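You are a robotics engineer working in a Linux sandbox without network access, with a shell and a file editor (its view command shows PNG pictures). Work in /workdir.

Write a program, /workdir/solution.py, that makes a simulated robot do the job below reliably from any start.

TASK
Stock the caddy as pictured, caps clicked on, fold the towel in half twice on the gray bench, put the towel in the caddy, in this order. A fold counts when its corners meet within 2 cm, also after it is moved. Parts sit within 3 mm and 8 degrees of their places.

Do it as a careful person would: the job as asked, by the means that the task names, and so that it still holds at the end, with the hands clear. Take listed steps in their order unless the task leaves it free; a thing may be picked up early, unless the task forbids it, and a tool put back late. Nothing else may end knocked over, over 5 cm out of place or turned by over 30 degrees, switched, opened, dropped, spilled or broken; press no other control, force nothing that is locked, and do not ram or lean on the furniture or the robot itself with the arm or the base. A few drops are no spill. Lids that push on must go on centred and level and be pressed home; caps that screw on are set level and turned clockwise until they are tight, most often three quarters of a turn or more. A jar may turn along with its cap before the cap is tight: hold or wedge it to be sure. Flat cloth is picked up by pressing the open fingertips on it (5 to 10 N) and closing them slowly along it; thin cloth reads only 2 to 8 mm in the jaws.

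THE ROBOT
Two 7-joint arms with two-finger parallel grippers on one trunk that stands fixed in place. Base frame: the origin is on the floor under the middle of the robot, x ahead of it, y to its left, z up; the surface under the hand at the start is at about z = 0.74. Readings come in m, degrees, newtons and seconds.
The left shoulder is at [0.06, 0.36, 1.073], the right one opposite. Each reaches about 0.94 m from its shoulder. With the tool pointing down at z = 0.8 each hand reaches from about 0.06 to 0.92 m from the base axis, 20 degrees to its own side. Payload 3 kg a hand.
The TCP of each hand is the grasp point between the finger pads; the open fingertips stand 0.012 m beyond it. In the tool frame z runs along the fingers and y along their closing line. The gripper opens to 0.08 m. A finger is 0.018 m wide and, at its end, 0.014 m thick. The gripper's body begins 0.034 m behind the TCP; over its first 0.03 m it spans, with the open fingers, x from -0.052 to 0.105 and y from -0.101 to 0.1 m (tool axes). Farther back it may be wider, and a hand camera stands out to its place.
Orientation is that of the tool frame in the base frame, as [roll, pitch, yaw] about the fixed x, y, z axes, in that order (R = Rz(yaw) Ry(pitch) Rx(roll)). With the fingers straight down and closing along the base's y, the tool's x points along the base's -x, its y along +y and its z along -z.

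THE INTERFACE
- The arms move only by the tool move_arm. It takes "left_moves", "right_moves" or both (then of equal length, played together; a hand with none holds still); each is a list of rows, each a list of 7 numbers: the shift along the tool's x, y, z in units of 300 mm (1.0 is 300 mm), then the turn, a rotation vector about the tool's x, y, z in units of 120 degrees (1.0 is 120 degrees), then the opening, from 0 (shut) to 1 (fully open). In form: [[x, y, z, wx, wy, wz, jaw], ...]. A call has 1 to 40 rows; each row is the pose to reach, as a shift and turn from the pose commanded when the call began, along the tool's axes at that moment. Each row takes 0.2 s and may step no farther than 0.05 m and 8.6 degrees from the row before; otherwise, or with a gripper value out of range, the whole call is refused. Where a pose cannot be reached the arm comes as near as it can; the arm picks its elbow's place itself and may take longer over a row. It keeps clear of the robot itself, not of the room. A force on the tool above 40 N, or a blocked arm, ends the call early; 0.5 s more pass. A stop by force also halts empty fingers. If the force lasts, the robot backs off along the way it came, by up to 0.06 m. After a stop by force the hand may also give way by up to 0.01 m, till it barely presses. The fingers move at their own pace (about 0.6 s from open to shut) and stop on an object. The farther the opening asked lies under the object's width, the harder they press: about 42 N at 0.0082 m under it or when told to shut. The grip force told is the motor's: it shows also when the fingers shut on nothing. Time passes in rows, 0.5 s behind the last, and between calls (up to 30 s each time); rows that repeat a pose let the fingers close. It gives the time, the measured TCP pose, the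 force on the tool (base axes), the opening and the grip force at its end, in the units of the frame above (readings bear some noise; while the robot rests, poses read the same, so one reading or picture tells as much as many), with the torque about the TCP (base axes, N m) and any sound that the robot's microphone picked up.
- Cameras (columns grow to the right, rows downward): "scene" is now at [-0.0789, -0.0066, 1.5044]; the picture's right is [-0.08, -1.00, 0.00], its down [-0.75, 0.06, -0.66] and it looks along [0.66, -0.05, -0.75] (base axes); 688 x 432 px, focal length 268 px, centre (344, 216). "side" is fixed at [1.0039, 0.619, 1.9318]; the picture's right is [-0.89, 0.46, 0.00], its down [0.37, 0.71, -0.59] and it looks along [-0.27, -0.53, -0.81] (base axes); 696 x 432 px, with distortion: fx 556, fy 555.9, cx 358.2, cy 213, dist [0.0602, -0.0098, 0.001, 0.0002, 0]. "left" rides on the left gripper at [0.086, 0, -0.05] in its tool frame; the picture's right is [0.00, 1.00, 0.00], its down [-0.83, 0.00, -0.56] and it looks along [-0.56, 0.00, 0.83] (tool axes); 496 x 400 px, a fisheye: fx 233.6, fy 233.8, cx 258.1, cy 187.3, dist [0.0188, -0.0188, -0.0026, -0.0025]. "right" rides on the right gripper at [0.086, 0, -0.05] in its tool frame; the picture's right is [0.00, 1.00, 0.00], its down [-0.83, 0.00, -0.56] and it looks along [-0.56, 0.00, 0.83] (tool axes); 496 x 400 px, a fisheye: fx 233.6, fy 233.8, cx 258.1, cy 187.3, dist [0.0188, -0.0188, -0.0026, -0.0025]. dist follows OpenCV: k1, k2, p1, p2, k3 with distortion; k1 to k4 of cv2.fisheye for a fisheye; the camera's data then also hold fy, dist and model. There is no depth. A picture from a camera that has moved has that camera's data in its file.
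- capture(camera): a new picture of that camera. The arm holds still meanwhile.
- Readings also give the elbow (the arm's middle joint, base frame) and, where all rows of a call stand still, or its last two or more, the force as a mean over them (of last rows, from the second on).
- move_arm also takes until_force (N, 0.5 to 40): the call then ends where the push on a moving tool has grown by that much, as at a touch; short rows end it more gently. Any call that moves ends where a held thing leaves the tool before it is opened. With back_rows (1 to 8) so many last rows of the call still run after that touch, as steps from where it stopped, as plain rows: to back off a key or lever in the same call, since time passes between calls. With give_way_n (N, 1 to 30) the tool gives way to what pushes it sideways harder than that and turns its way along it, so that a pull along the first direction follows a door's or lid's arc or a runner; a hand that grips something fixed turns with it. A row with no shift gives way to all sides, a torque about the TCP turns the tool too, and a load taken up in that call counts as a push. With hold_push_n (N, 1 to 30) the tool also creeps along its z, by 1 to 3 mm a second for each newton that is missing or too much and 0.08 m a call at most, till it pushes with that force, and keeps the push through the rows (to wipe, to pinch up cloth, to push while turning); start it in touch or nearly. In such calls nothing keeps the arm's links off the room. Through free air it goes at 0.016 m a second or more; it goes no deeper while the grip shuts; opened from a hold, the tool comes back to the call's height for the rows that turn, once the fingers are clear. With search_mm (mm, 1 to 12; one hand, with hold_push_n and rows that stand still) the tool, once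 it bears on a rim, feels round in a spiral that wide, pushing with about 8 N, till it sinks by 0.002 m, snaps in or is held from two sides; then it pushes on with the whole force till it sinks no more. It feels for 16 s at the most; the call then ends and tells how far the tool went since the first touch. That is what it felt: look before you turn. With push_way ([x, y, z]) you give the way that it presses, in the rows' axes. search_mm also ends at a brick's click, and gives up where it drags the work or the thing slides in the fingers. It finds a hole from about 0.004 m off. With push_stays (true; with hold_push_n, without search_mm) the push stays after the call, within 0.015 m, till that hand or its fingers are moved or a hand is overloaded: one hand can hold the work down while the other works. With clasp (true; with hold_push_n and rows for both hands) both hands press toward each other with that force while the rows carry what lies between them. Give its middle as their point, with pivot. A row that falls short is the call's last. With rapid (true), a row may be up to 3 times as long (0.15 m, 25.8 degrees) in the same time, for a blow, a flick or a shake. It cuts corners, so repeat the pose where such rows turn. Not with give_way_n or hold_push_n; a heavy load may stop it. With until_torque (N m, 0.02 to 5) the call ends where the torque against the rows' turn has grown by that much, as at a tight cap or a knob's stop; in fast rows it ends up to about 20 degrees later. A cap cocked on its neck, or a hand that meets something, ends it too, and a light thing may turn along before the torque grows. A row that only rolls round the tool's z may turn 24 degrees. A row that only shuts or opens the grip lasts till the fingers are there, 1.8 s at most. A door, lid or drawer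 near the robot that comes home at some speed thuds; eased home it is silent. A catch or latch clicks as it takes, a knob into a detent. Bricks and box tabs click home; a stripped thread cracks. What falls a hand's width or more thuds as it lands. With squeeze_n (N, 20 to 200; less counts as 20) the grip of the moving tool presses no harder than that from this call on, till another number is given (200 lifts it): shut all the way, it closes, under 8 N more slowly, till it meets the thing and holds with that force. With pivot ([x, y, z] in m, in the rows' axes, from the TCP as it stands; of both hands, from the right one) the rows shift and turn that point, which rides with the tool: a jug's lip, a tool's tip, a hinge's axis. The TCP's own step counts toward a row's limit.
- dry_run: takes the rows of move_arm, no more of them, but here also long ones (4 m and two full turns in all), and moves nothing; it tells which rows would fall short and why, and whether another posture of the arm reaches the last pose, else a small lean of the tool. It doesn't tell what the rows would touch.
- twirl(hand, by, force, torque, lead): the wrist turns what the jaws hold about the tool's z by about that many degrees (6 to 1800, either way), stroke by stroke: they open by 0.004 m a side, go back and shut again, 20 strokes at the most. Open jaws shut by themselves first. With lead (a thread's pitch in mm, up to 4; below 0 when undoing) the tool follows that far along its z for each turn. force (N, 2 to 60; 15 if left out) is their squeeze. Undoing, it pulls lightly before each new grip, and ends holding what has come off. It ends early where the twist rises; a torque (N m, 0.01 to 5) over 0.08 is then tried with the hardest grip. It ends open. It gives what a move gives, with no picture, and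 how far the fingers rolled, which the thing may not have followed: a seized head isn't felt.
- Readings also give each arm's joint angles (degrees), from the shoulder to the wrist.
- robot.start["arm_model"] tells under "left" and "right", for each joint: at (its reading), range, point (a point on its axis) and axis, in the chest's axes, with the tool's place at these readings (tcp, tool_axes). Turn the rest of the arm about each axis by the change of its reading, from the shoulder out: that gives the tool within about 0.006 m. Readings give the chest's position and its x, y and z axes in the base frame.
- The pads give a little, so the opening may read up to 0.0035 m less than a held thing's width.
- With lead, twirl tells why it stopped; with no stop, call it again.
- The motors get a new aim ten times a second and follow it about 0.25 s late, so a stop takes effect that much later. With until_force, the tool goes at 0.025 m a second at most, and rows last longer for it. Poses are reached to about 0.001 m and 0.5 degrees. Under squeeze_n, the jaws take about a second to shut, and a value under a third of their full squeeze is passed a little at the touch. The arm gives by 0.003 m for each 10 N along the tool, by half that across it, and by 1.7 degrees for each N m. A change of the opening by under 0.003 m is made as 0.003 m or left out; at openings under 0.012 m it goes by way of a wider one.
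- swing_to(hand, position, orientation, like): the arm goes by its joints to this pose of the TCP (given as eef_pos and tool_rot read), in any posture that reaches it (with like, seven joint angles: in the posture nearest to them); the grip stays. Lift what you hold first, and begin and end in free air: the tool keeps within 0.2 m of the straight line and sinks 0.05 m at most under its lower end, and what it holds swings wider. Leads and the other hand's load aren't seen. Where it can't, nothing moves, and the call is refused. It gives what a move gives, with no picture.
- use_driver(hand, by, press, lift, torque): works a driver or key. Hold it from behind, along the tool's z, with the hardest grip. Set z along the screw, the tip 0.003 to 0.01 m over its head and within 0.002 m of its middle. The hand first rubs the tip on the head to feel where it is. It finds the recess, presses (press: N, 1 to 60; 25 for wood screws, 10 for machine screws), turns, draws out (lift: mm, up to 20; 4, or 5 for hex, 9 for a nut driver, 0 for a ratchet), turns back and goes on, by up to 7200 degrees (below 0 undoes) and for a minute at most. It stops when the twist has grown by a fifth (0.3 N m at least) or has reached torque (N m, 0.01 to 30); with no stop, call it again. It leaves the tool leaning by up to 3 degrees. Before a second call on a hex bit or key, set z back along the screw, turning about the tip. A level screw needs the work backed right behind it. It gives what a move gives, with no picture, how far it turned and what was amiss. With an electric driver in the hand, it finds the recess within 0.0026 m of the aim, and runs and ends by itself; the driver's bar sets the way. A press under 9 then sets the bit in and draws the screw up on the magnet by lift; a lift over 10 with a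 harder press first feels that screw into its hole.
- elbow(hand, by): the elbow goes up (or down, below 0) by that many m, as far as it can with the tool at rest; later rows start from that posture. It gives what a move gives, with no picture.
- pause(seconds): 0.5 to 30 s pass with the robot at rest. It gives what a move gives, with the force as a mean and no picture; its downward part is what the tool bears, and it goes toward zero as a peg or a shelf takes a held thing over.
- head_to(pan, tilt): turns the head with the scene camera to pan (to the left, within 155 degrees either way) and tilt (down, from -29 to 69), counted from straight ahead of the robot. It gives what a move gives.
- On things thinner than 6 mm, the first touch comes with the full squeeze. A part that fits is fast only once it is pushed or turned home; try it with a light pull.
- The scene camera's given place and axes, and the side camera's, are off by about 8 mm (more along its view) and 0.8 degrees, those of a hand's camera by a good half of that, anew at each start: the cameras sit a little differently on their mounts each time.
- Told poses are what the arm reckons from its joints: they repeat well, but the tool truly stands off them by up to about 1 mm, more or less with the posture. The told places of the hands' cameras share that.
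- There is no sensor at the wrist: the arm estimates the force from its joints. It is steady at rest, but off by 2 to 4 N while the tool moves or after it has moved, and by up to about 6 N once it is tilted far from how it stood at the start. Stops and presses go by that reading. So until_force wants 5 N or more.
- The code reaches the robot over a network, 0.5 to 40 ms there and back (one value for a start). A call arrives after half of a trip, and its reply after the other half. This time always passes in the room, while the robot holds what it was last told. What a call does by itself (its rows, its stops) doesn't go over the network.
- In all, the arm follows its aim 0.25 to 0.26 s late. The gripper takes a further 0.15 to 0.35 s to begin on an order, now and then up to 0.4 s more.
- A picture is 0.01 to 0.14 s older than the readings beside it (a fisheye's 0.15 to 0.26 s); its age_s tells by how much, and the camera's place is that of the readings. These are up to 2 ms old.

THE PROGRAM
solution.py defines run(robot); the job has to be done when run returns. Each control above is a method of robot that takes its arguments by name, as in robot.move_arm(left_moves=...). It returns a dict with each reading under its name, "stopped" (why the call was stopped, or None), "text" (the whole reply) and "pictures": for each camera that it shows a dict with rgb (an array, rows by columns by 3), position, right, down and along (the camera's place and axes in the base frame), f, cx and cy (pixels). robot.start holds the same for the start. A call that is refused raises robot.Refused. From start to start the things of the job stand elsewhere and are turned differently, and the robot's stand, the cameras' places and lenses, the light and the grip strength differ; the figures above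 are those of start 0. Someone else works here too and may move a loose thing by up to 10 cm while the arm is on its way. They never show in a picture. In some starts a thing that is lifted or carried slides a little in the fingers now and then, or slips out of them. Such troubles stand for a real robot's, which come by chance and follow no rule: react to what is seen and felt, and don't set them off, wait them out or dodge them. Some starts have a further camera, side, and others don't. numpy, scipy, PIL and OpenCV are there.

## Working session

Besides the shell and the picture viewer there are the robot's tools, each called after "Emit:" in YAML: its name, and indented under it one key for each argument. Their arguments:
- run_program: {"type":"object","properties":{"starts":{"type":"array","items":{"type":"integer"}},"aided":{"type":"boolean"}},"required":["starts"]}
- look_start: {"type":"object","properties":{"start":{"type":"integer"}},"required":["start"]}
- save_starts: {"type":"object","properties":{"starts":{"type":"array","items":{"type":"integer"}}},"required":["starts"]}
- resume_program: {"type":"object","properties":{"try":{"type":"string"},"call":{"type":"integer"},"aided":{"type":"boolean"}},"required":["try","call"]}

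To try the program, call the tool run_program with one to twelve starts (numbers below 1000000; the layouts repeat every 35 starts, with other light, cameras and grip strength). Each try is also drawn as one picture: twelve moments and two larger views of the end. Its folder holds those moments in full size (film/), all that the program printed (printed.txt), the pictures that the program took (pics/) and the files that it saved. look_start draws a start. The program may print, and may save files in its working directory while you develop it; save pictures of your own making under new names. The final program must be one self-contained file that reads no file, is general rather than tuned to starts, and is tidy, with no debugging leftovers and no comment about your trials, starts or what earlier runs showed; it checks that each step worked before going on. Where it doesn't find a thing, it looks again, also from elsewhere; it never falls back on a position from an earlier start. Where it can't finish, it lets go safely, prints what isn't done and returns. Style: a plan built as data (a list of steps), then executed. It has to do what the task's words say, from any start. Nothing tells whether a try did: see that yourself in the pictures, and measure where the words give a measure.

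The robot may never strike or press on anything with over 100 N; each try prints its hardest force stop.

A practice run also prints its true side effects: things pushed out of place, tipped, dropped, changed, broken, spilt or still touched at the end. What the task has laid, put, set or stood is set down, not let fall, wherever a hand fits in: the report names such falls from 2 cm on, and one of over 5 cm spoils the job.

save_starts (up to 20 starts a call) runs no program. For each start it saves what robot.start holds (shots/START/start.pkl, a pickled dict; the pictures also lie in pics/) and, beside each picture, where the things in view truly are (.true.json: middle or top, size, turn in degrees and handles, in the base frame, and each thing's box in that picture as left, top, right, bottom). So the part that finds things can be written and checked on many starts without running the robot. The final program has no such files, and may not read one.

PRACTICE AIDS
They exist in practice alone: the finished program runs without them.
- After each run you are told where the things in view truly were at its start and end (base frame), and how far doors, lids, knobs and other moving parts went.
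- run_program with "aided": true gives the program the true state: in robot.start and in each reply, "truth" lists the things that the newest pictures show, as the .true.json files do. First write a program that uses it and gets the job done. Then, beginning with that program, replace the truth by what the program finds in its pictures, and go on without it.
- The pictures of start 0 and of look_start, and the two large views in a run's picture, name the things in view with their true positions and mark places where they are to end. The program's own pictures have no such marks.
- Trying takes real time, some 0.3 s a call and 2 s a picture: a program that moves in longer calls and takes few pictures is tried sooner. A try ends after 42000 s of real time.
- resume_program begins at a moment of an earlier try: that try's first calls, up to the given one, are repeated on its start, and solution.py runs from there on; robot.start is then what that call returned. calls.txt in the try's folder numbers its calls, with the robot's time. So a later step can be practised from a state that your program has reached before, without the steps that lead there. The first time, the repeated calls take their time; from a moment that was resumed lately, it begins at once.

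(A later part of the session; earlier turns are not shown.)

```bash
cd /workdir && cat src/g_cloth.py; cat dev/mk2.sh; cat dev/spy.py
```

```text
# ---------------------------------------------------------------- the towel

SHEET, STRIP, PACKET = (0.342, 0.342), (0.346, 0.166), (0.172, 0.168)
HOLD = 0.136
ONE_LAYER, TWO_LAYERS = 0.0012, 0.003


class Outline:
    """The towel from above; its corners are the near right, far right, far left and near left one along a way."""

    def __init__(self, rim, way):
        angle = cv2.minAreaRect(rim[:, :2].astype(np.float32))[2]
        along = heading(bearing(way) + wrap(angle - bearing(way), 90))
        diagonals = [a * along + b * right_of(along) for a, b in ((-1, 1), (1, 1), (1, -1), (-1, -1))]
        self.rim, self.along = rim, along
        self.corners = np.array([rim[np.argsort(rim @ diagonal)[-3:]].mean(0) for diagonal in diagonals])
        self.middle = self.corners.mean(0)
        self.sides = np.roll(self.corners, -1, 0) - self.corners
        self.spine = level(self.sides[1] - self.sides[3])

    def off(self, points):
        """How far each point lies from the outline's straight sides."""
        return abs(np.max([(points - corner) @ right_of(unit(side)) for corner, side in zip(self.corners, self.sides)], 0))

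    def misfit(self, size):
        """How far the towel is from a rectangle of that length and width."""
        return max(abs(norm(self.sides) - np.tile(size, 2)).max(), np.percentile(self.off(self.rim), 98))

    def fits(self, size):
        return self.misfit(size) < 0.028


def over(point, z, camera, lean=(0, 0, 0)):
    """Fingers down over a point, the camera toward one side, the wrist leaning by lean (degrees, as a vector)."""
    return pose(at_height(point, z), turn(np.cross(Z, lean), 1) @ down(bearing(-camera)))


def right_of(way):
    return np.cross(way, Z)


def by_hand(pairs):
    return {hand: [pair[hand] for pair in pairs] for hand in pairs[0]}


def on_spine(middle, z, along, lean=0):
    """Both hands on the line of the first fold, the left one ahead, their wrists leaning to its left."""
    return {hand: over(middle + SIDE[hand] * HOLD * along, z, SIDE[hand] * along, -lean * right_of(along)) for hand in HANDS}


def swinging(sheet, middle, along, share):
    """The hands on their way with the hanging towel, from over where it lay to where laying begins."""
    way = heading(bearing(sheet.spine) + share * (bearing(along) - bearing(sheet.spine)))
    point = sheet.middle + share * (middle + 0.129 * right_of(along) - sheet.middle)
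    return on_spine(point, 0.935 - 0.01 * share, way, 35 * share ** 2)


def laying(middle, along, share):
    """The hands on their way as they draw the hanging towel out into a strip with that middle."""
    sunk = min(share / 0.81, 1)
    height = 0.925 - 0.15 * sunk + 0.07 * max(share - 1, 0)
    return on_spine(middle + (0.129 - 0.19 * share) * right_of(along), height, along, 35 - 20 * sunk)


def across_strip(edge, z, along, lean=0, apart=0.0, left_higher=0.0):
    """Both hands across the strip from a point of its open edge, their wrists leaning along it."""
    out = right_of(along)
    return {"right": over(edge - (0.024 - apart) * out, z, out, lean * along),
            "left": over(edge - (0.121 + apart) * out - 0.0075 * along, z + left_higher, -out, lean * along - 18 * out)}


def second_fold(near, far):
    """The hands' poses, stage by stage, for laying the strip's open far corner on the near one."""
    along = level(far - near)
    start, end = far - 0.047 * along, near + 0.054 * along + 0.007 * right_of(along)
    return {
        "hover": [across_strip(far - 0.05 * along, 0.9, along, 3, apart=0.05)],
        "descend": [across_strip(far - 0.0195 * along, z, along, 3, apart) for z, apart in ((0.84, 0.015), (0.77, 0))],
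        "carry": [across_strip(start + (end - start) * (1 - np.cos(np.pi * s)) / 2,
                               0.755 + 0.017 * s + 0.35 * norm(end - start) * np.sin(np.pi * s), along, -10 * s)
                  for s in np.linspace(0, 1, 17)[1:]],
        "open": [across_strip(end - 0.025 * s * along, 0.772, along, 10 * s - 10) for s in np.linspace(0, 1, 7)],
        "sweep": [across_strip(end - (0.025 + 0.05 * s) * along, 0.772 - 0.008 * min(2 * s, 1), along,
                               left_higher=0.01 * min(2 * s, 1)) for s in np.linspace(0, 1, 8)[1:]],
        "leave": [across_strip(end + ahead * along, z, along, apart=apart)
                  for ahead, z, apart in ((-0.075, 0.78, 0), (-0.04, 0.8, 0), (0.03, 0.84, 0.01), (0.12, 0.9, 0.05))]}


class Folder(Stocker):
    """Folds the towel and lays it in the caddy."""

    def __init__(self, robot):
        super().__init__(robot)
        self.cloth = None
        self.bites = itertools.count(0.012, 0.007)

    def see_towel(self, height=0.002):
        """Takes the towel's outline from two sides, at about that height over the bench."""
        near, way = (self.scene.middle, X) if self.cloth is None else (self.cloth.middle, self.cloth.along)
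        for yaws in (45, 135), (0, 90, 170):
            views = [self.unhidden(self.look_at("right", at_height(near, BENCH), yaw, 22, 0.3)) for yaw in yaws]
            rim = np.vstack([view.on_plane(view.outline("orange")[0], BENCH + height) for view in views])
            if len(rim) > 200:
                self.cloth = Outline(rim, way)
                if norm((self.cloth.middle - near)[:2]) < 0.05:
                    return self.cloth
                near = self.cloth.middle
        raise Trouble("the towel is not in sight")

    def expect(self, middle, along):
        self.cloth.middle, self.cloth.along = middle, along

    def approach(self, goals, jaw, slack):
        """Brings the hands over the towel and makes sure that it still lies where it was seen, within the slack."""
        self.go(goals, jaw)
        view = self.unhidden(self.body.look("right"))
        rim = view.on_plane(view.outline("orange")[0], self.cloth.middle[2])
        if len(rim) < 20 or np.percentile(self.cloth.off(rim[norm(rim - view.eye) < 0.3]), 80) > slack:
            raise Trouble("the towel is not where it was")

    def run(self, pairs, step):
        """Takes the hands through the poses; where an arm falls a little short, they go on with the next."""
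        while pairs:
            stopped = self.body.move(by_hand(pairs), step=step)
            gaps = [max(norm((self.body.tcp(hand) - goal)[:3, 3]) for hand, goal in pair.items()) for pair in pairs]
            if stopped or min(gaps) > 0.035:
                raise Trouble(stopped or "the hands fall short")
            pairs = pairs[np.argmin(gaps) + 1:]

    def touch_down(self, hand):
        """Lowers the fingertips onto the towel; a touch that is felt too high up has to be felt again."""
        for _ in range(4):
            tool = self.body.tcp(hand)
            if not self.body.move({hand: shifted(tool, (BENCH + 0.002 - tool[2, 3]) * Z)}, step=0.002, until_force=5):
                break
            tip = self.body.tcp(hand)[:3, 3]
            if tip[2] - self.scene.ground(tip) < 0.0195 or tool[2, 3] - tip[2] < 0.002:
                return
        raise Trouble(f"the {hand} hand does not feel the towel")

    def pinch(self, hands, force, drift=np.zeros(3)):
        """Shuts the fingers slowly along the cloth; with a drift, one finger stays put and the other comes that way."""
        body = self.body
        opening = body.jaw[hands[0]]
        jaws = [*np.linspace(opening, 0.012, 12)[1:], 0, 0, 0, 0]
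        ways = [drift * (opening - max(jaw, 0.003)) / 2 for jaw in [opening] + jaws[:-1]]
        paths = {hand: [shifted(body.tcp(hand), way) for way in ways] for hand in hands}
        if body.play(paths, jaws, hold_push_n=force, squeeze_n=200):
            body.move({hand: pose(at_height(path[-1][:3, 3], body.tcp(hand)[2, 3]), path[-1][:3, :3])
                       for hand, path in paths.items()}, jaw=0, rows=4, hold_push_n=force)

    def check_pinch(self, hands, least):
        if min(self.body.width(hand) for hand in hands) < least:
            raise Trouble("the towel is not in the grip")

    def press(self, hand, tool, force, jaw, rows):
        """Presses the fingertips on the towel, straight under the tool's pose."""
        self.make_way(hand)
        self.go({hand: tool}, jaw)
        self.touch_down(hand)
        self.body.move({hand: self.body.tcp(hand)}, rows=rows, hold_push_n=force)

    def slide(self, start, goal, angle, jaw, stances):
        """Slides the towel under the fingertips from a point to the goal, and turns it by the angle.

        Each stance is a hand, and by how many degrees its wrist may lean toward the shoulder."""
        body, scene, options = self.body, self.scene, []
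        for hand, lean in stances:
            inward = level(body.arms[hand].base - start)
            paths = np.array([[over(start + (goal - start) * s, BENCH + 0.018, heading(yaw + angle * s), lean * inward)
                               for s in np.linspace(0, 1, 5)] for yaw in range(0, 360, 10)])
            room, q = scene.room(hand, paths.reshape(-1, 4, 4))
            roll = body.arms[hand].roll(q).reshape(-1, 5)
            gap = gap_to(hand_parts(0, OPEN)[3:], paths.reshape(-1, 4, 4), scene.obstacles())
            ease = (np.clip(room, None, np.minimum(1500 * gap, 25)).reshape(-1, 5).min(1) - abs(roll).max(1) / 10
                    - 100 * (abs(np.diff(roll)).max(1) > 120) - lean / 2)
            options.append((ease.max(), hand, paths[ease.argmax()]))
        _, hand, path = max(options, key=lambda option: option[0])
        self.press(hand, shifted(path[0], 0.03 * Z), 5.5, jaw, 3)
        path[:, 2, 3] = body.tcp(hand)[2, 3]
        body.move({hand: path[1:]}, rows=max(3, abs(angle) / 20), step=0.01, hold_push_n=5.5)
        body.shift([hand], 0.07 * Z, step=0.015)

    def slide_packet(self, goal, angle):
        self.slide(self.cloth.middle, goal, angle, OPEN, [("right", 0)])
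        self.expect(goal, turn(Z, angle) @ self.cloth.along)

    def spread(self):
        """Draws the towel out by its corners till it lies flat, about where it lay at first."""
        diagonals = np.array([(-1, -1, 0), (1, -1, 0), (1, 1, 0), (-1, 1, 0)])
        for slack in np.linspace(0.007, 0.018, 9):
            sheet = self.see_towel()
            ways = (self.scene.middle + diagonals * SHEET[0] / 2 - sheet.corners) * (1, 1, 0)
            flat = norm(sheet.sides).min() > SHEET[0] - slack and sheet.misfit(SHEET) < 0.009 + slack
            if flat and norm(ways).max() < 0.05 and ways[:, 0].max() < 0.03:
                return sheet
            corner = np.argmax(np.sum(ways * diagonals, 1))
            start = sheet.corners[corner] + 0.045 * level(sheet.middle - sheet.corners[corner])
            self.slide(start, start + ways[corner] + 0.003 * diagonals[corner], 0, 0, itertools.product(HANDS, (0, 20)))
        raise Trouble("the towel does not lie flat")

    def strip_place(self):
        """Where the strip is best laid, and along which way, for both folds to be in reach and clear of everything."""
        scene, sheet = self.scene, self.cloth
        options = [(scene.middle + (x, y, 0), heading(angle)) for angle in range(-5, 36, 5)
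                   for x in np.arange(-0.07, 0.041, 0.01) for y in np.arange(0, 0.121, 0.02)]
        points = scene.obstacles()
        feet, tall = spatial.cKDTree(points[:, :2]), points[:, 2] > BOARD_TOP + 0.002

        def first_fold(middle, along):
            return [swinging(sheet, middle, along, share) for share in (0.75, 1)] + [laying(middle, along, 1.15)]

        def can_fold_again(edge, along):
            stages = second_fold(edge - 0.175 * along, edge + 0.175 * along)
            return self.body.could_follow(by_hand(stages["hover"] + stages["descend"] + stages["carry"] + stages["sweep"][-1:]))

        pairs, costs = [], []
        for middle, along in options:
            out = right_of(along)
            pairs += first_fold(middle, along) + [
                across_strip(middle + 0.083 * out + ahead * along, z, along, lean)
                for ahead, z, lean in ((0.157, 0.757, 3), (0.12, 0.758, 0), (-0.12, 0.772, -10), (-0.195, 0.764, 0))]
            swept = middle + 0.02 * out + subdivided(rectangle(0.35, 0.21), 0.01) @ [along, out]
            closed, opened = (scene.middle[0] - 0.212 - (middle - 0.172 * along + side * out)[0] for side in (-0.083, 0.083))
            cramp = ramp(norm((pairs[-1]["right"][:3, 3] - scene.arms["right"].base)[:2]), 0.3, 0.22)
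            costs.append(5 * ramp(feet.query(swept[:, :2])[0].min(), 0.03, 0.005) ** 2 + (max(closed, 0) / 0.035) ** 2
                         + 8 * ramp(opened, -0.015, 0.015) ** 2 + cramp + abs(bearing(along) - 5) / 40)
        for hand, tools in by_hand(pairs).items():
            tools = np.array(tools)
            gaps = [gap_to(hand_parts(0, 0.075), tools, points[part]) for part in (tall, ~tall)]
            room, behind, gap, low_gap = np.reshape([scene.room(hand, tools)[0], scene.leaflet_room(tools), *gaps],
                                                    (4, len(options), -1)).min(2)
            costs = costs + (2 * ramp(room, 20, 0) ** 2 + np.maximum(-room, 0) / 5 + 10 * ramp(gap, 0.025, 0) ** 2
                             + 5 * ramp(low_gap, 0.01, 0.004) + np.maximum(0.012 - behind, 0) * 500)
        taking = [on_spine(sheet.middle, BENCH + 0.015, sheet.spine)]
        for errors in [0.014 * heading(angle) for angle in range(225, 585, 90)] + [0], [0]:
            for middle, along in (options[i] for i in np.argsort(costs)[:60]):
                if (all(can_fold_again(middle + 0.083 * right_of(along) + error, along) for error in errors)
                        and self.body.could_follow(by_hand(taking + first_fold(middle, along)))):
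                    return middle, along
        return options[np.argmin(costs)]

    def fold_once(self):
        """Lifts the towel by its middle line, so that it hangs in half, and draws it out into a strip."""
        if self.cloth is not None and self.cloth.fits(STRIP):
            return
        sheet = self.spread()
        for hand in HANDS:
            self.park(hand)
        middle, along = self.strip_place()
        self.approach(on_spine(sheet.middle, BENCH + 0.1, sheet.spine), 0.045, 0.015)
        self.run([on_spine(sheet.middle, BENCH + 0.022, sheet.spine)], 0.02)
        for hand in HANDS:
            self.touch_down(hand)
        self.pinch(HANDS, 6)
        self.check_pinch(HANDS, ONE_LAYER)
        self.run([swinging(sheet, middle, along, 0)], 0.02)
        self.check_pinch(HANDS, ONE_LAYER)
        self.run([swinging(sheet, middle, along, s) for s in np.linspace(0, 1, 9)[1:]], 0.02)
        self.expect(middle, along)
        self.run([laying(middle, along, s) for s in np.linspace(0, 1, 13)[1:]], 0.025)
        self.body.play(by_hand([laying(middle, along, s) for s in np.linspace(1, 1.16, 7)[1:]]), np.linspace(0, OPEN, 7)[1:])
        self.run([on_spine(middle - 0.1 * right_of(along), 0.855, along)], 0.02)
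        if not self.see_towel(0.004).fits(STRIP):
            raise Trouble("the towel is not folded in half")
< truncated lines 268-280 >
...:
            return
        if not strip.fits(STRIP):
            raise Trouble("the towel does not lie folded in half")
        near, far = strip.corners[:2]
        along, stages = level(far - near), second_fold(near, far)
        for hand in HANDS:
            self.park(hand)
        self.approach(stages["hover"][0], 0.058, 0.02)
        self.run(stages["descend"], 0.011)
        self.note_('=before')
        for hand in HANDS:
            self.touch_down(hand)
        self.pinch(HANDS, 10, -along)
        self.note_('pinch')
        self.check_pinch(HANDS, TWO_LAYERS)
        self.run(stages["carry"][:10], 0.02)
        near = near + along * self.creep(near, along)
        self.note_('mid')
        stages = second_fold(near, far)
        self.run(stages["carry"][10:], 0.02)
        self.expect(near + 0.085 * (along - right_of(along)), along)
        self.note_('held')
        body.play(by_hand(stages["open"]), [*np.linspace(0, 0.05, 7)[1:], 0.05])
        self.note_('open')
        body.play(by_hand(stages["sweep"]), [0.05] * len(stages["sweep"]))
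        self.run(stages["leave"], 0.03)
        self.note_('swept')
        if not self.see_towel(0.007).fits(PACKET):
            raise Trouble("the towel is not folded in four")

    def smooth(self):
        """Strokes the top layer out toward the open corner, and presses that flat."""
        corner, along = self.cloth.corners[0], self.cloth.along
        out = right_of(along)
        self.make_way("right")
        self.go({"right": over(corner + 0.11 * along - 0.025 * out, BENCH + 0.045, out)}, 0)
        for z in 0.762, 0.7595:
            self.run([{"right": over(corner + ahead * along - 0.025 * out, height, out)}
                      for ahead, height in ((0.11, 0.785), (0.1, z), (0.0, z), (0.0, 0.785))], 0.012)
            self.note_('iron')
        self.press("right", over(corner + 0.01 * along - 0.016 * out, BENCH + 0.045, out), 10, 0, 5)
        self.body.shift(["right"], 0.06 * Z, step=0.02)
        self.see_towel(0.006)
        self.note_('flap')

    def bay(self):
        """The middle of the caddy's bay, and the caddy's way ahead and to the right."""
        ahead = level(self.scene.caddy.place[:3, 0])
        return apply(self.scene.caddy.place, BAY), ahead, right_of(ahead)

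    def in_bay(self):
        return np.all(abs(apply(inverse(self.scene.caddy.place), self.cloth.corners) - BAY)[:, :2] < BAY_SIZE / 2)

    def line_up(self):
        """Slides the folded towel next to the caddy, with its closed corner ahead."""
        bay, _, inward = self.bay()
        for attempt in range(3):
            goal = bay - 0.26 * inward
            angle = 60 - (bearing(self.cloth.corners[2] - self.cloth.middle) - bearing(inward) + 60) % 360
            if norm((self.cloth.middle - goal)[:2]) < 0.02 and abs(angle) < 12:
                return
            self.slide_packet(goal, angle)
            self.see_towel(0.006)
            self.note_('slid')
        raise Trouble("the towel does not slide to the caddy")

    def draw_in(self):
        """Draws the folded towel by its closed corner over the caddy's rim; each new try takes more of the corner."""
        body, rim = self.body, self.cloth.rim
        bay, ahead, inward = self.bay()
        if norm((self.cloth.middle - bay)[:2]) < 0.05:
            return
        depth = (rim - bay) @ inward
        chord = (rim[abs(depth - depth.max() + 0.02) < 0.004] - bay) @ ahead
        line = bay + ahead * (chord.min() + chord.max()) / 2
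        grip = line + (np.sort(depth)[-3] - next(self.bites)) * inward
        self.approach({"right": over(grip, BENCH + 0.08, inward)}, OPEN, 0.04)
        self.run([{"right": over(grip, BENCH + 0.035, inward)}], 0.02)
        self.touch_down("right")
        body.play({"right": [shifted(body.tcp("right"), 0.0008 * Z)] * 12}, [*np.linspace(OPEN, 0.012, 8), 0, 0, 0, 0], squeeze_n=200)
        self.check_pinch(["right"], ONE_LAYER)
        self.note_('grip')
        last = bay + 0.08 * inward + 0.04 * ahead
        path = [(grip + 0.015 * inward, 0.795, 0), (line - 0.03 * inward, 0.795, 10),
                (0.4 * (line - 0.03 * inward) + 0.6 * last, 0.795, 20)]
        path = [stage for stage in path if (stage[0] - grip) @ inward > 0] + [(last, 0.772, 20)]
        self.run([{"right": over(point, z, turn(Z, yaw) @ inward, 15 * turn(Z, yaw) @ inward)} for point, z, yaw in path], 0.012)
        self.note_('in')
        body.move({"right": body.tcp("right")}, jaw=0.06, rows=4)
        body.move({"right": over(last, 0.86, turn(Z, 20) @ inward)}, step=0.015)
        self.expect(bay, turn(Z, 20) @ self.cloth.along)
        self.see_towel(0.014)
        self.note_('rel')
        if norm((self.cloth.middle - bay)[:2]) > 0.05:
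            raise Trouble("the towel has not come along")

    def square_up(self):
        """Turns and slides the towel till it lies flat within the bay."""
        bay, ahead, _ = self.bay()
        self.slide_packet(bay, wrap(bearing(ahead) - bearing(self.cloth.along) - 15, 90) + 15)
        self.see_towel(0.012)
        self.note_('END')
        if not (self.cloth.fits(PACKET) and self.in_bay()):
            raise Trouble("the towel does not lie folded in the bay")

    def free_hands(self):
        """Lays down any cloth in the fingers, too."""
        body = self.body
        hands = [hand for hand in HANDS if self.cloth is not None and body.jaw[hand] < 0.01]
        if hands:
            body.shift(hands, Z * min(BENCH + 0.04 - min(body.tcp(hand)[2, 3] for hand in hands), 0), step=0.01)
            body.shift(hands, np.zeros(3), jaw=0.058, rows=4)
        super().free_hands()

    def look_again(self):
        if self.cloth is None:
            super().look_again()
        else:
            self.see_towel(0.005)

    def note_(self, tag):
        pass
#!/bin/bash
# builds solution.py from src + dev harness + stdin (def trial(robot))
cd /workdir; cat src/*.py dev/spy.py > solution.py; cat >> solution.py
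cat >> solution.py <<'F'
def run(robot):
    spy=Spy(robot); SPY.append(spy); t=time.process_time()
    try: trial(spy)
    except Exception: log(traceback.format_exc()[-900:])
    log('R',start_no(),*REC); log('END calls',len(spy.calls),'cpu %.0f'%(time.process_time()-t)); spy.save()
F
python -c "import ast;ast.parse(open('/workdir/solution.py').read())"


# ---- dev harness
import pickle, time, traceback, os, builtins, sys
np.set_printoptions(precision=4,suppress=True,linewidth=200)
_f=open('log.txt','w')
def log(*a):
    _f.write(' '.join(map(str,a))+'\n'); _f.flush()
def mm(v): return np.round(np.array(v)*1000,1).tolist()
def start_no():
    try: return int(os.getcwd().split('start')[-1].split('_')[0])
    except Exception: return -1
def _strip(r):
    r=dict(r)
    if r.get('pictures'): r['pictures']={k:{**{a:b for a,b in p.items() if a!='rgb'},'png':cv2.imencode('.png',np.asarray(p['rgb']))[1]} for k,p in r['pictures'].items()}
    return r
class Spy:
    def __init__(s,robot):
        s.r=robot; s.start=robot.start; s.Refused=robot.Refused; s.calls=[('start',{},_strip(robot.start))]; s.truth=robot.start.get('truth')
    def __getattr__(s,name):
        def f(**kw):
            try: r=getattr(s.r,name)(**kw)
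            except s.Refused as e:
                s.calls.append((name,kw,str(e))); log('  #%d REFUSED'%(len(s.calls)-1),name,str(e)[:200]); raise
            s.calls.append((name,kw,_strip(r)))
            if r.get('truth'): s.truth=r['truth']
            ex=[l for l in r['text'].split('\n') if l and not l.startswith(('time','left_','right_','chest','head','truth')) and 'joints allow' not in l and not l.startswith('stops so far')] if name not in('capture','dry_run') else []
            if ex: log('  #%d t%.0f'%(len(s.calls)-1,r.get('time',0)),name,' | '.join(ex).replace('the commanded pose now lies on the row\'s line, as far along as the tool got','').replace('the force on the tool changed by as much as was asked','TOUCH').replace('; the commanded pose is now the measured one','')[:260])
            return r
        return f
    def save(s): pickle.dump(s.calls,open('calls.pkl','wb'))
TRUE={'polish bottle':'polish bottle','cleaner bottle':'cleaner bottle','red block':'red buffing block','blue block':'blue buffing block','first cap':'black bottle cap','second cap':'black bottle cap','caddy':'caddy','board':'care goods board','tub':'towel tub','towel':'towel'}
SPY=[]
def truth_of(name,p):
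    T=[t for t in (SPY[0].truth or []) if t['name']==TRUE[name] and 'centre' in t]
    return min(T,key=lambda t:norm(np.array(t['centre'])-p)) if T else None
def err(name,P):
    if P is None: return name+' None'
    t=truth_of(name,P[:3,3])
    if t is None: return name+' (no truth)'
    return '%s e%s t%.0f/%s'%(name,str(mm(P[:3,3]-t['centre'])).replace(' ',''),tilt_of(P),t.get('tilt'))+(' y%.0f'%wrap(bearing(P[:3,0])-t['yaw']+90) if 'bottle' in name and tilt_of(P)<20 else '')
_refine=refine; LAST=[]
def refine(shape,colour,views,guess,slack,*a,**k):
    P,q=_refine(shape,colour,views,guess,slack,*a,**k); LAST[:]=[P,q,guess]
    caller=sys._getframe(1).f_code.co_name
    if caller in('pick','insert','check_seat','press_cap','follow_caddy'):
        name={'yellow':'polish bottle','green':'cleaner bottle','red':'red block','blue':'blue block','black':'first cap','white':'caddy'}[colour]
        log('    #%d'%(len(SPY[0].calls)-1),caller,'q%.2f'%q,'d'+str(mm(P[:3,3]-guess[:3,3])).replace(' ',''),'%.1f°'%angle_between(P,guess),err(name,P))
    return P,q
def after(cls,name,fn):
    f=getattr(cls,name)
    def g(self,*a,**k):
        r=f(self,*a,**k); fn(self,r,*a,**k); return r
    g.real=name; setattr(cls,name,g)
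def now(j): return '#%d t%.0f'%(len(SPY[0].calls)-1,j.body.reply['time'])
after(Lookout,'survey',lambda j,r:log(now(j),'SURVEY',' | '.join(err(t.name,t.place)+('±%d'%t.doubt if t.kind is BOTTLE else '') for t in j.scene.goods+[j.scene.caddy,j.scene.tub])))
after(Lookout,'look_around',lambda j,r,t,h:log(now(j),'  around',err(t.name,t.place),'±%d'%t.doubt))
after(Stocker,'next_carry',lambda j,r,t,s,bold:log(now(j),'PLAN none') if r[0] is None else log(now(j),'PLAN',r[0].thing.name,r[0].hand,'LAST' if r[1].__name__=='<lambda>' else r[1].__name__,'lean %.0f>%.0f'%(180-tilt_of(r[0].thing.place@r[0].reach),180-tilt_of(r[0].goal@r[0].grasp)),'goal tilt %.0f'%tilt_of(r[0].goal),'open %.0f'%((r[0].opening-r[0].width)*1000),'at',mm(r[0].grasp[:3,3])))
after(Stocker,'let_go',lambda j,r:log(now(j),'  let go'))
_inf=in_fingers
def in_fingers(shape,view,guess):
    P,q=_inf(shape,view,guess); name=JOB[0].held.thing.name
    log('    #%d'%(len(SPY[0].calls)-1),'grip g%.2f'%q,'d'+str(mm((P[:3,3]-guess[:3,3])@view.tool[:3,:3])).replace(' ',''),'%.1f°'%angle_between(P,guess),'guess',err(name,guess).split(' ',2)[2],'w',view.opening)
    return P,q
JOB=[]; LIMIT=[800]
_fi=Stocker.feel_in
def feel_in(j,home,depth):
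    n=len(SPY[0].calls); r=_fi(j,home,depth); k=sum(c[1].get('until_force')==6 for c in SPY[0].calls[n:]); p=sum('hold_push_n' in c[1] for c in SPY[0].calls[n:])
    if k>1 or p or not r: log(now(j),'PROBES',k,'push',p,r,'high %.1f'%((j.body.tcp('right')[2,3]-home[2,3])*1000))
    return r
Stocker.feel_in=feel_in
_lt=label_turn
def label_turn(P,v):
    r=_lt(P,v)
    if sys._getframe(1).f_code.co_name=='check_seat': log('    LABEL',r if r is None else '%.1f'%r,'true',[t['yaw']+90 for t in SPY[0].truth or [] if 'bottle' in t['name'] and 'cap' not in t['name'] and norm(np.array(t['centre'])-P[:3,3])<.02])
    return r
after(Lookout,'__init__',lambda j,r,rb:JOB.append(j))
_run=run
_print=print
def print(*a): _print(*a); log(now(JOB[0]),'TROUBLE' if a[0]!='Done.' else '',*a)
def _lim(j,r):
    if len(SPY[0].calls)>LIMIT[0]: raise RuntimeError('dev limit')
after(Stocker,'look_again',_lim)
def corners_true():
    t=[t for t in (SPY[0].r.capture(camera='scene').get('truth') or []) if t['name']=='towel']
    if not t and 'side' in SPY[0].start['pictures']: t=[t for t in (SPY[0].r.capture(camera='side').get('truth') or []) if t['name']=='towel']
    if not t: t=[t for t in (SPY[0].r.capture(camera='right').get('truth') or []) if t['name']=='towel']
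    return np.array(t[0]['own_corners']) if t else None
REC=[]
REF=[]
def note_(j,tag):
    if not SPY[0].truth: return
    w=','.join('%.1f'%(j.body.width(h)*1000) for h in HANDS if j.body.width(h)<.02)
    if tag in SKIP: return REC.append(tag+' w'+w)
    C=corners_true()
    if C is None: return REC.append(tag+'?')
    u=j.cloth.along; e=right_of(u); d=lambda i:'%.0f,%.0f'%((C[i]-C[1])@u*1000,(C[i]-C[1])@e*1000)
    if tag[0]=='=': REF[:]=[C[1]]; return
    b='b%.0f,%.0f '%((C[1]-REF[0])@u*1000,(C[1]-REF[0])@e*1000) if tag in('pinch','held','open','swept','mid') else ''
    if tag in('pinch','held','mid'): return REC.append('%s[%sw%s]'%(tag,b,w))
    mx=max(norm(C[i]-C[k]) for i,k in itertools.combinations(range(4),2))
    REC.append('%s[%s%s %s %s z%.0f,%.0f M%.0f]'%(tag,b,d(0),d(3),d(2),*((C[[0,3],2]-C[1,2])*1000),mx*1000))
SKIP={'grip','in'}
Folder.note_=note_
def saw(j,c,h=0):
    t=[t for t in SPY[0].truth or [] if t['name']=='towel']; s=''
    if t:
        C=np.array(t[0]['own_corners']); s=' '.join('%.0f,%.0f'%tuple((p-C[norm(C-p).argmin()])[:2]*1000) for p in c.corners if norm(C-p).min()<.03)
    log(now(j),'  towel',mm(norm(np.roll(c.corners,-1,0)-c.corners)),'misfit %.0f'%(1000*min(c.misfit(z) for z in(SHEET,STRIP,PACKET))),'dir %.0f'%bearing(c.along),s)
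after(Folder,'see_towel',saw)
after(Folder,'strip_place',lambda j,r:REC.append('strip%s@%.0f'%(mm((r[0]-j.scene.middle)[:2]),bearing(r[1]))))
after(Folder,'creep',lambda j,r,*a:REC.append('creep%.0f'%(r*1000)))
def f1(j,r):
    if not SPY[0].truth: return
    C=corners_true(); u=j.cloth.along; e=right_of(u); REC.append('f1[%s]'%' '.join('%.0f,%.0f'%((C[a]-C[b])@u*1000,(C[a]-C[b])@e*1000) for a,b in((3,0),(2,1))))
after(Folder,'fold_once',f1)
PLAN=[(w,getattr(Folder,f.__name__ if f.__name__!='g' else f.real),*a) for w,f,*a in PLAN]
LAY={22:(.47,-.27),32:(.47,-.22),8:(.47,-.17),28:(.47,-.17),13:(.47,-.12),18:(.47,-.12),33:(.47,-.07),12:(.52,-.27),24:(.52,-.27),1:(.52,-.22),6:(.52,-.22),16:(.52,-.22),31:(.52,-.22),17:(.52,-.12),21:(.52,-.07),30:(.52,-.07),23:(.57,-.27),25:(.57,-.27),4:(.57,-.22),19:(.57,-.22),26:(.57,-.22),27:(.57,-.22),2:(.57,-.17),5:(.57,-.17),9:(.57,-.17),10:(.57,-.17),14:(.57,-.17),20:(.57,-.07),7:(.62,-.12),11:(.62,-.12),15:(.62,-.12),3:(.67,-.17),34:(.67,-.17),0:(.67,-.12),29:(.67,-.07)}
def resumed(r,no,first):
    w=Folder(r); S=w.scene; S.middle=np.array([*LAY[no%35],BENCH]); S.towel.place=pose(S.middle+.001*Z,UPRIGHT)
    S.caddy.place=pose(S.middle+(-.018,-.33,.012),UPRIGHT)
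    for t,b in zip(S.goods,(None,None,S.goods[0],S.goods[1],None,None)):
        t.place=w.seat_of(t,b); t.seat=inverse(S.caddy.place)@t.place
    for h in HANDS: w.body.rise(h,.93)
    w.survey(); k=[s[0] for s in PLAN].index(first)
    undone=list(itertools.dropwhile(lambda step:carry_out(w,*step),PLAN[k:])); print('Not done' if undone else 'Done.')
```

```bash
cd /workdir && cp -r src dev/src_074 && sed -n 262,284p src/g_cloth.py; python -c "import black" 2>&1; python -c "import pyflakes" 2>&1; awk 'length>120 {print FILENAME":"FNR":"$0}' src/*.py | cut -c5-
```

```text
        self.expect(middle, along)
        self.run([laying(middle, along, s) for s in np.linspace(0, 1, 13)[1:]], 0.025)
        self.body.play(by_hand([laying(middle, along, s) for s in np.linspace(1, 1.16, 7)[1:]]), np.linspace(0, OPEN, 7)[1:])
        self.run([on_spine(middle - 0.1 * right_of(along), 0.855, along)], 0.02)
        if not self.see_towel(0.004).fits(STRIP):
            raise Trouble("the towel is not folded in half")

    def creep(self, corner, along):
        """How far the strip's end by this corner has moved along since the outline was taken."""
        view, ends = self.body.look("right"), []
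        for rim in self.cloth.rim, view.on_plane(view.outline("orange")[0], self.cloth.middle[2]):
            ahead, inward = (rim - corner) @ along, (corner - rim) @ right_of(along)
            ends.append(ahead[(abs(ahead) < 0.03) & (abs(inward - 0.02) < 0.015)])
        return np.median(ends[1]) - np.median(ends[0]) if min(map(len, ends)) > 5 else 0.0

    def fold_again(self):
        """Pinches up the strip's far end with both hands and lays it on the near end."""
        body, strip = self.body, self.cloth
        if strip.fits(PACKET):
            return
        if not strip.fits(STRIP):
            raise Trouble("the towel does not lie folded in half")
        near, far = strip.corners[:2]
Traceback (most recent call last):
  File "<string>", line 1, in <module>
    import black
ModuleNotFoundError: No module named 'black'
Traceback (most recent call last):
  File "<string>", line 1, in <module>
    import pyflakes
ModuleNotFoundError: No module named 'pyflakes'
a_geom.py:177:        """The pose, brought as far toward the shoulder or away from it as it takes neither to stretch nor to fold the arm."""
c_shapes.py:103:TUB = Kind("tub", solid(rectangle(0.218, 0.138), [(0.93, -0.03), (1, 0.03)], 0.01), turned(UPRIGHT, -90, 90, 10), 0.012, 0.35)
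c_shapes.py:174:    guesses = [best_shift(pose(at_height(near, BENCH + kind.lift(rot)), rot), None if kind is CADDY else colour, kind.step, span)
c_shapes.py:180:        guesses = [best_shift(pose(at_height(guess[:3, 3], BENCH + CAP.lift(guess[:3, :3])), guess[:3, :3] @ turn(X, flip)),
c_shapes.py:188:    """The place of a held thing, which may have slid and turned between the pads, and how much better than the guess it fits."""
c_shapes.py:202:    (place, share), (_, kept) = (refine(shape, None, [view], start, (0.001, 0.0003, 0.001, 0.5, 1.5, 0.5), view.tool[:3, :3], (3, 2))
c_shapes.py:237:    """By how many degrees an edge of the label is seen off where the bottle's place has it; None if none shows plainly."""
d_motion.py:63:            count = max(max(norm(b[:3, 3] - a[:3, 3]) / step, (a[2, 3] - b[2, 3]) / 0.022, angle_between(a, b) / 7.5, rows)
d_motion.py:101:                self.move({hand: [pose(place + 0.01 * Z, rot), arm.eased(pose(at_height(place, height), rot))]}, step=0.025)
e_scene.py:7:    """place is in the base frame; seat, in the caddy's, is set once it is stocked; doubt is that of its turn, in degrees."""
e_scene.py:76:    BOTTLE: grasps_of(BOTTLE, dict.fromkeys(ROUND, 0.036), [(0.004, 0, 0, 0), (0.0125, 0, 0, 0.1), (0.0165, 0, 0, 0.4)] + [
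e_scene.py:77:        (height, back, 0, 1 + 60 * back) for height in (0.01, -0.004, -0.018, -0.03) for back in (0.002, 0.006, 0.0095)]),
e_scene.py:82:        (0, back, aside, 1 + 50 * back) for back in (0.005, 0.009, 0.0125) for aside in (-0.005, 0, 0.005)], (0, -10, 10))}
e_scene.py:161:        """Degrees left to the joints' ends; it runs out, too, toward the bench, what stands on it and the robot's body."""
e_scene.py:180:            fine &= (norm(tools[:, :3, 3] - failed[:3, 3]) > 0.03) | (np.sum(tools[:, :3, :3] * failed[:3, :3], (1, 2)) < 2.6)
e_scene.py:238:            lowest = np.minimum(lowest, [apply(t, held.thing.kind.shape.cloud)[:, 2].min() for t in path @ inverse(held.grasp)])
e_scene.py:244:        A thing that is ready for its seat needs little room, but the right hand has to reach it; any other needs a new spot."""
e_scene.py:266:        """The hand and the pose that set both fingertips on a low thing, astride if it can roll; None if no pose is free."""
e_scene.py:290:            return min(tall.query((middle + way)[:2])[0], self.leaflet_gap(middle + way) / 2, 0.13) - max(stretch, 0.1) / 2
e_scene.py:295:        """Places on the spots with the thing leaning so about the fingers' closing line; if lying, its top toward the robot."""
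e_scene.py:298:            return [pose(spot + Z * lift, turned_rot) for spot in spots for rot, lift in zip(rots, map(thing.kind.lift, rots))
e_scene.py:311:        return tools[np.argmin(abs(changes) @ (1 / 30, 1 / 15, 15) + 2 * ramp(room, 15, 3) + np.maximum(3 - room, 0) * 10)]
f_stock.py:86:        if self.find_flat(scene.towel, views["left"][3:] + views["right"][:3], scene.middle, 0.12) and scene.caddy.place is None:
f_stock.py:91:        if not self.find_flat(scene.caddy, [self.unhidden(v) for v in views["right"][3:]], scene.middle - 0.33 * Y, 0.12):
f_stock.py:134:        place, share = refine(CADDY.shape, "white", [self.unhidden(view)], self.scene.caddy.place, FLAT, reaches=(8, 5, 3, 2))
f_stock.py:154:                spots = blobs(colour, views, scene.middle[:2] + low, scene.middle[:2] + high, 0.03 if kind is CAP else 0.05)
f_stock.py:166:        place = refine(thing.kind.shape, thing.colour, views, self.scene.settled(thing.kind, place), FLAT, reaches=(3, 2))[0]
f_stock.py:229:        """The next move toward the seat and its second half; if bold, an awkward grip comes before a mere change of spot."""
f_stock.py:233:            carry = scene.plan(thing, ["right"], lambda spin: [seat @ spun(Z, a - spin * (len(turns) > 2)) for a in turns], 15)
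f_stock.py:244:        ways = [(thing, 0, False)] + [(thing, 0, True)] * bold + [(thing, 90, False), (thing, 0, True), (thing, 90, True)]
f_stock.py:247:            leans = [side + off for side in {lean, wrap(-lean)} for off in ((0, -7, 7, -14, 14) if mover.kind is CAP else (0,))]
f_stock.py:277:        place, share = refine(thing.kind.shape, thing.colour, [body.look(hand)], thing.place, SLID if unturned else FLAT)
f_stock.py:418:                bottle.place = refine(BOTTLE.shape, bottle.colour, [self.unhidden(view, bottle)], bottle.place, STILL)[0]
f_stock.py:424:                    body.move({hand: body.tcp(hand)}, rows=8, hold_push_n=28, push_way=(-body.tcp(hand)[2, :3]).tolist())
f_stock.py:431:        """Lowers the held thing gently toward home, and round about it where it meets the rim; tells whether it sank."""
g_cloth.py:25:        return abs(np.max([(points - corner) @ right_of(unit(side)) for corner, side in zip(self.corners, self.sides)], 0))
g_cloth.py:50:    return {hand: over(middle + SIDE[hand] * HOLD * along, z, SIDE[hand] * along, -lean * right_of(along)) for hand in HANDS}
g_cloth.py:217:            return self.body.could_follow(by_hand(stages["hover"] + stages["descend"] + stages["carry"] + stages["sweep"][-1:]))
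g_cloth.py:226:            closed, opened = (scene.middle[0] - 0.212 - (middle - 0.172 * along + side * out)[0] for side in (-0.083, 0.083))
g_cloth.py:264:        self.body.play(by_hand([laying(middle, along, s) for s in np.linspace(1, 1.16, 7)[1:]]), np.linspace(0, OPEN, 7)[1:])
g_cloth.py:360:        body.play({"right": [shifted(body.tcp("right"), 0.0008 * Z)] * 12}, [*np.linspace(OPEN, 0.012, 8), 0, 0, 0, 0], squeeze_n=200)
g_cloth.py:367:        self.run([{"right": over(point, z, turn(Z, yaw) @ inward, 15 * turn(Z, yaw) @ inward)} for point, z, yaw in path], 0.012)
```

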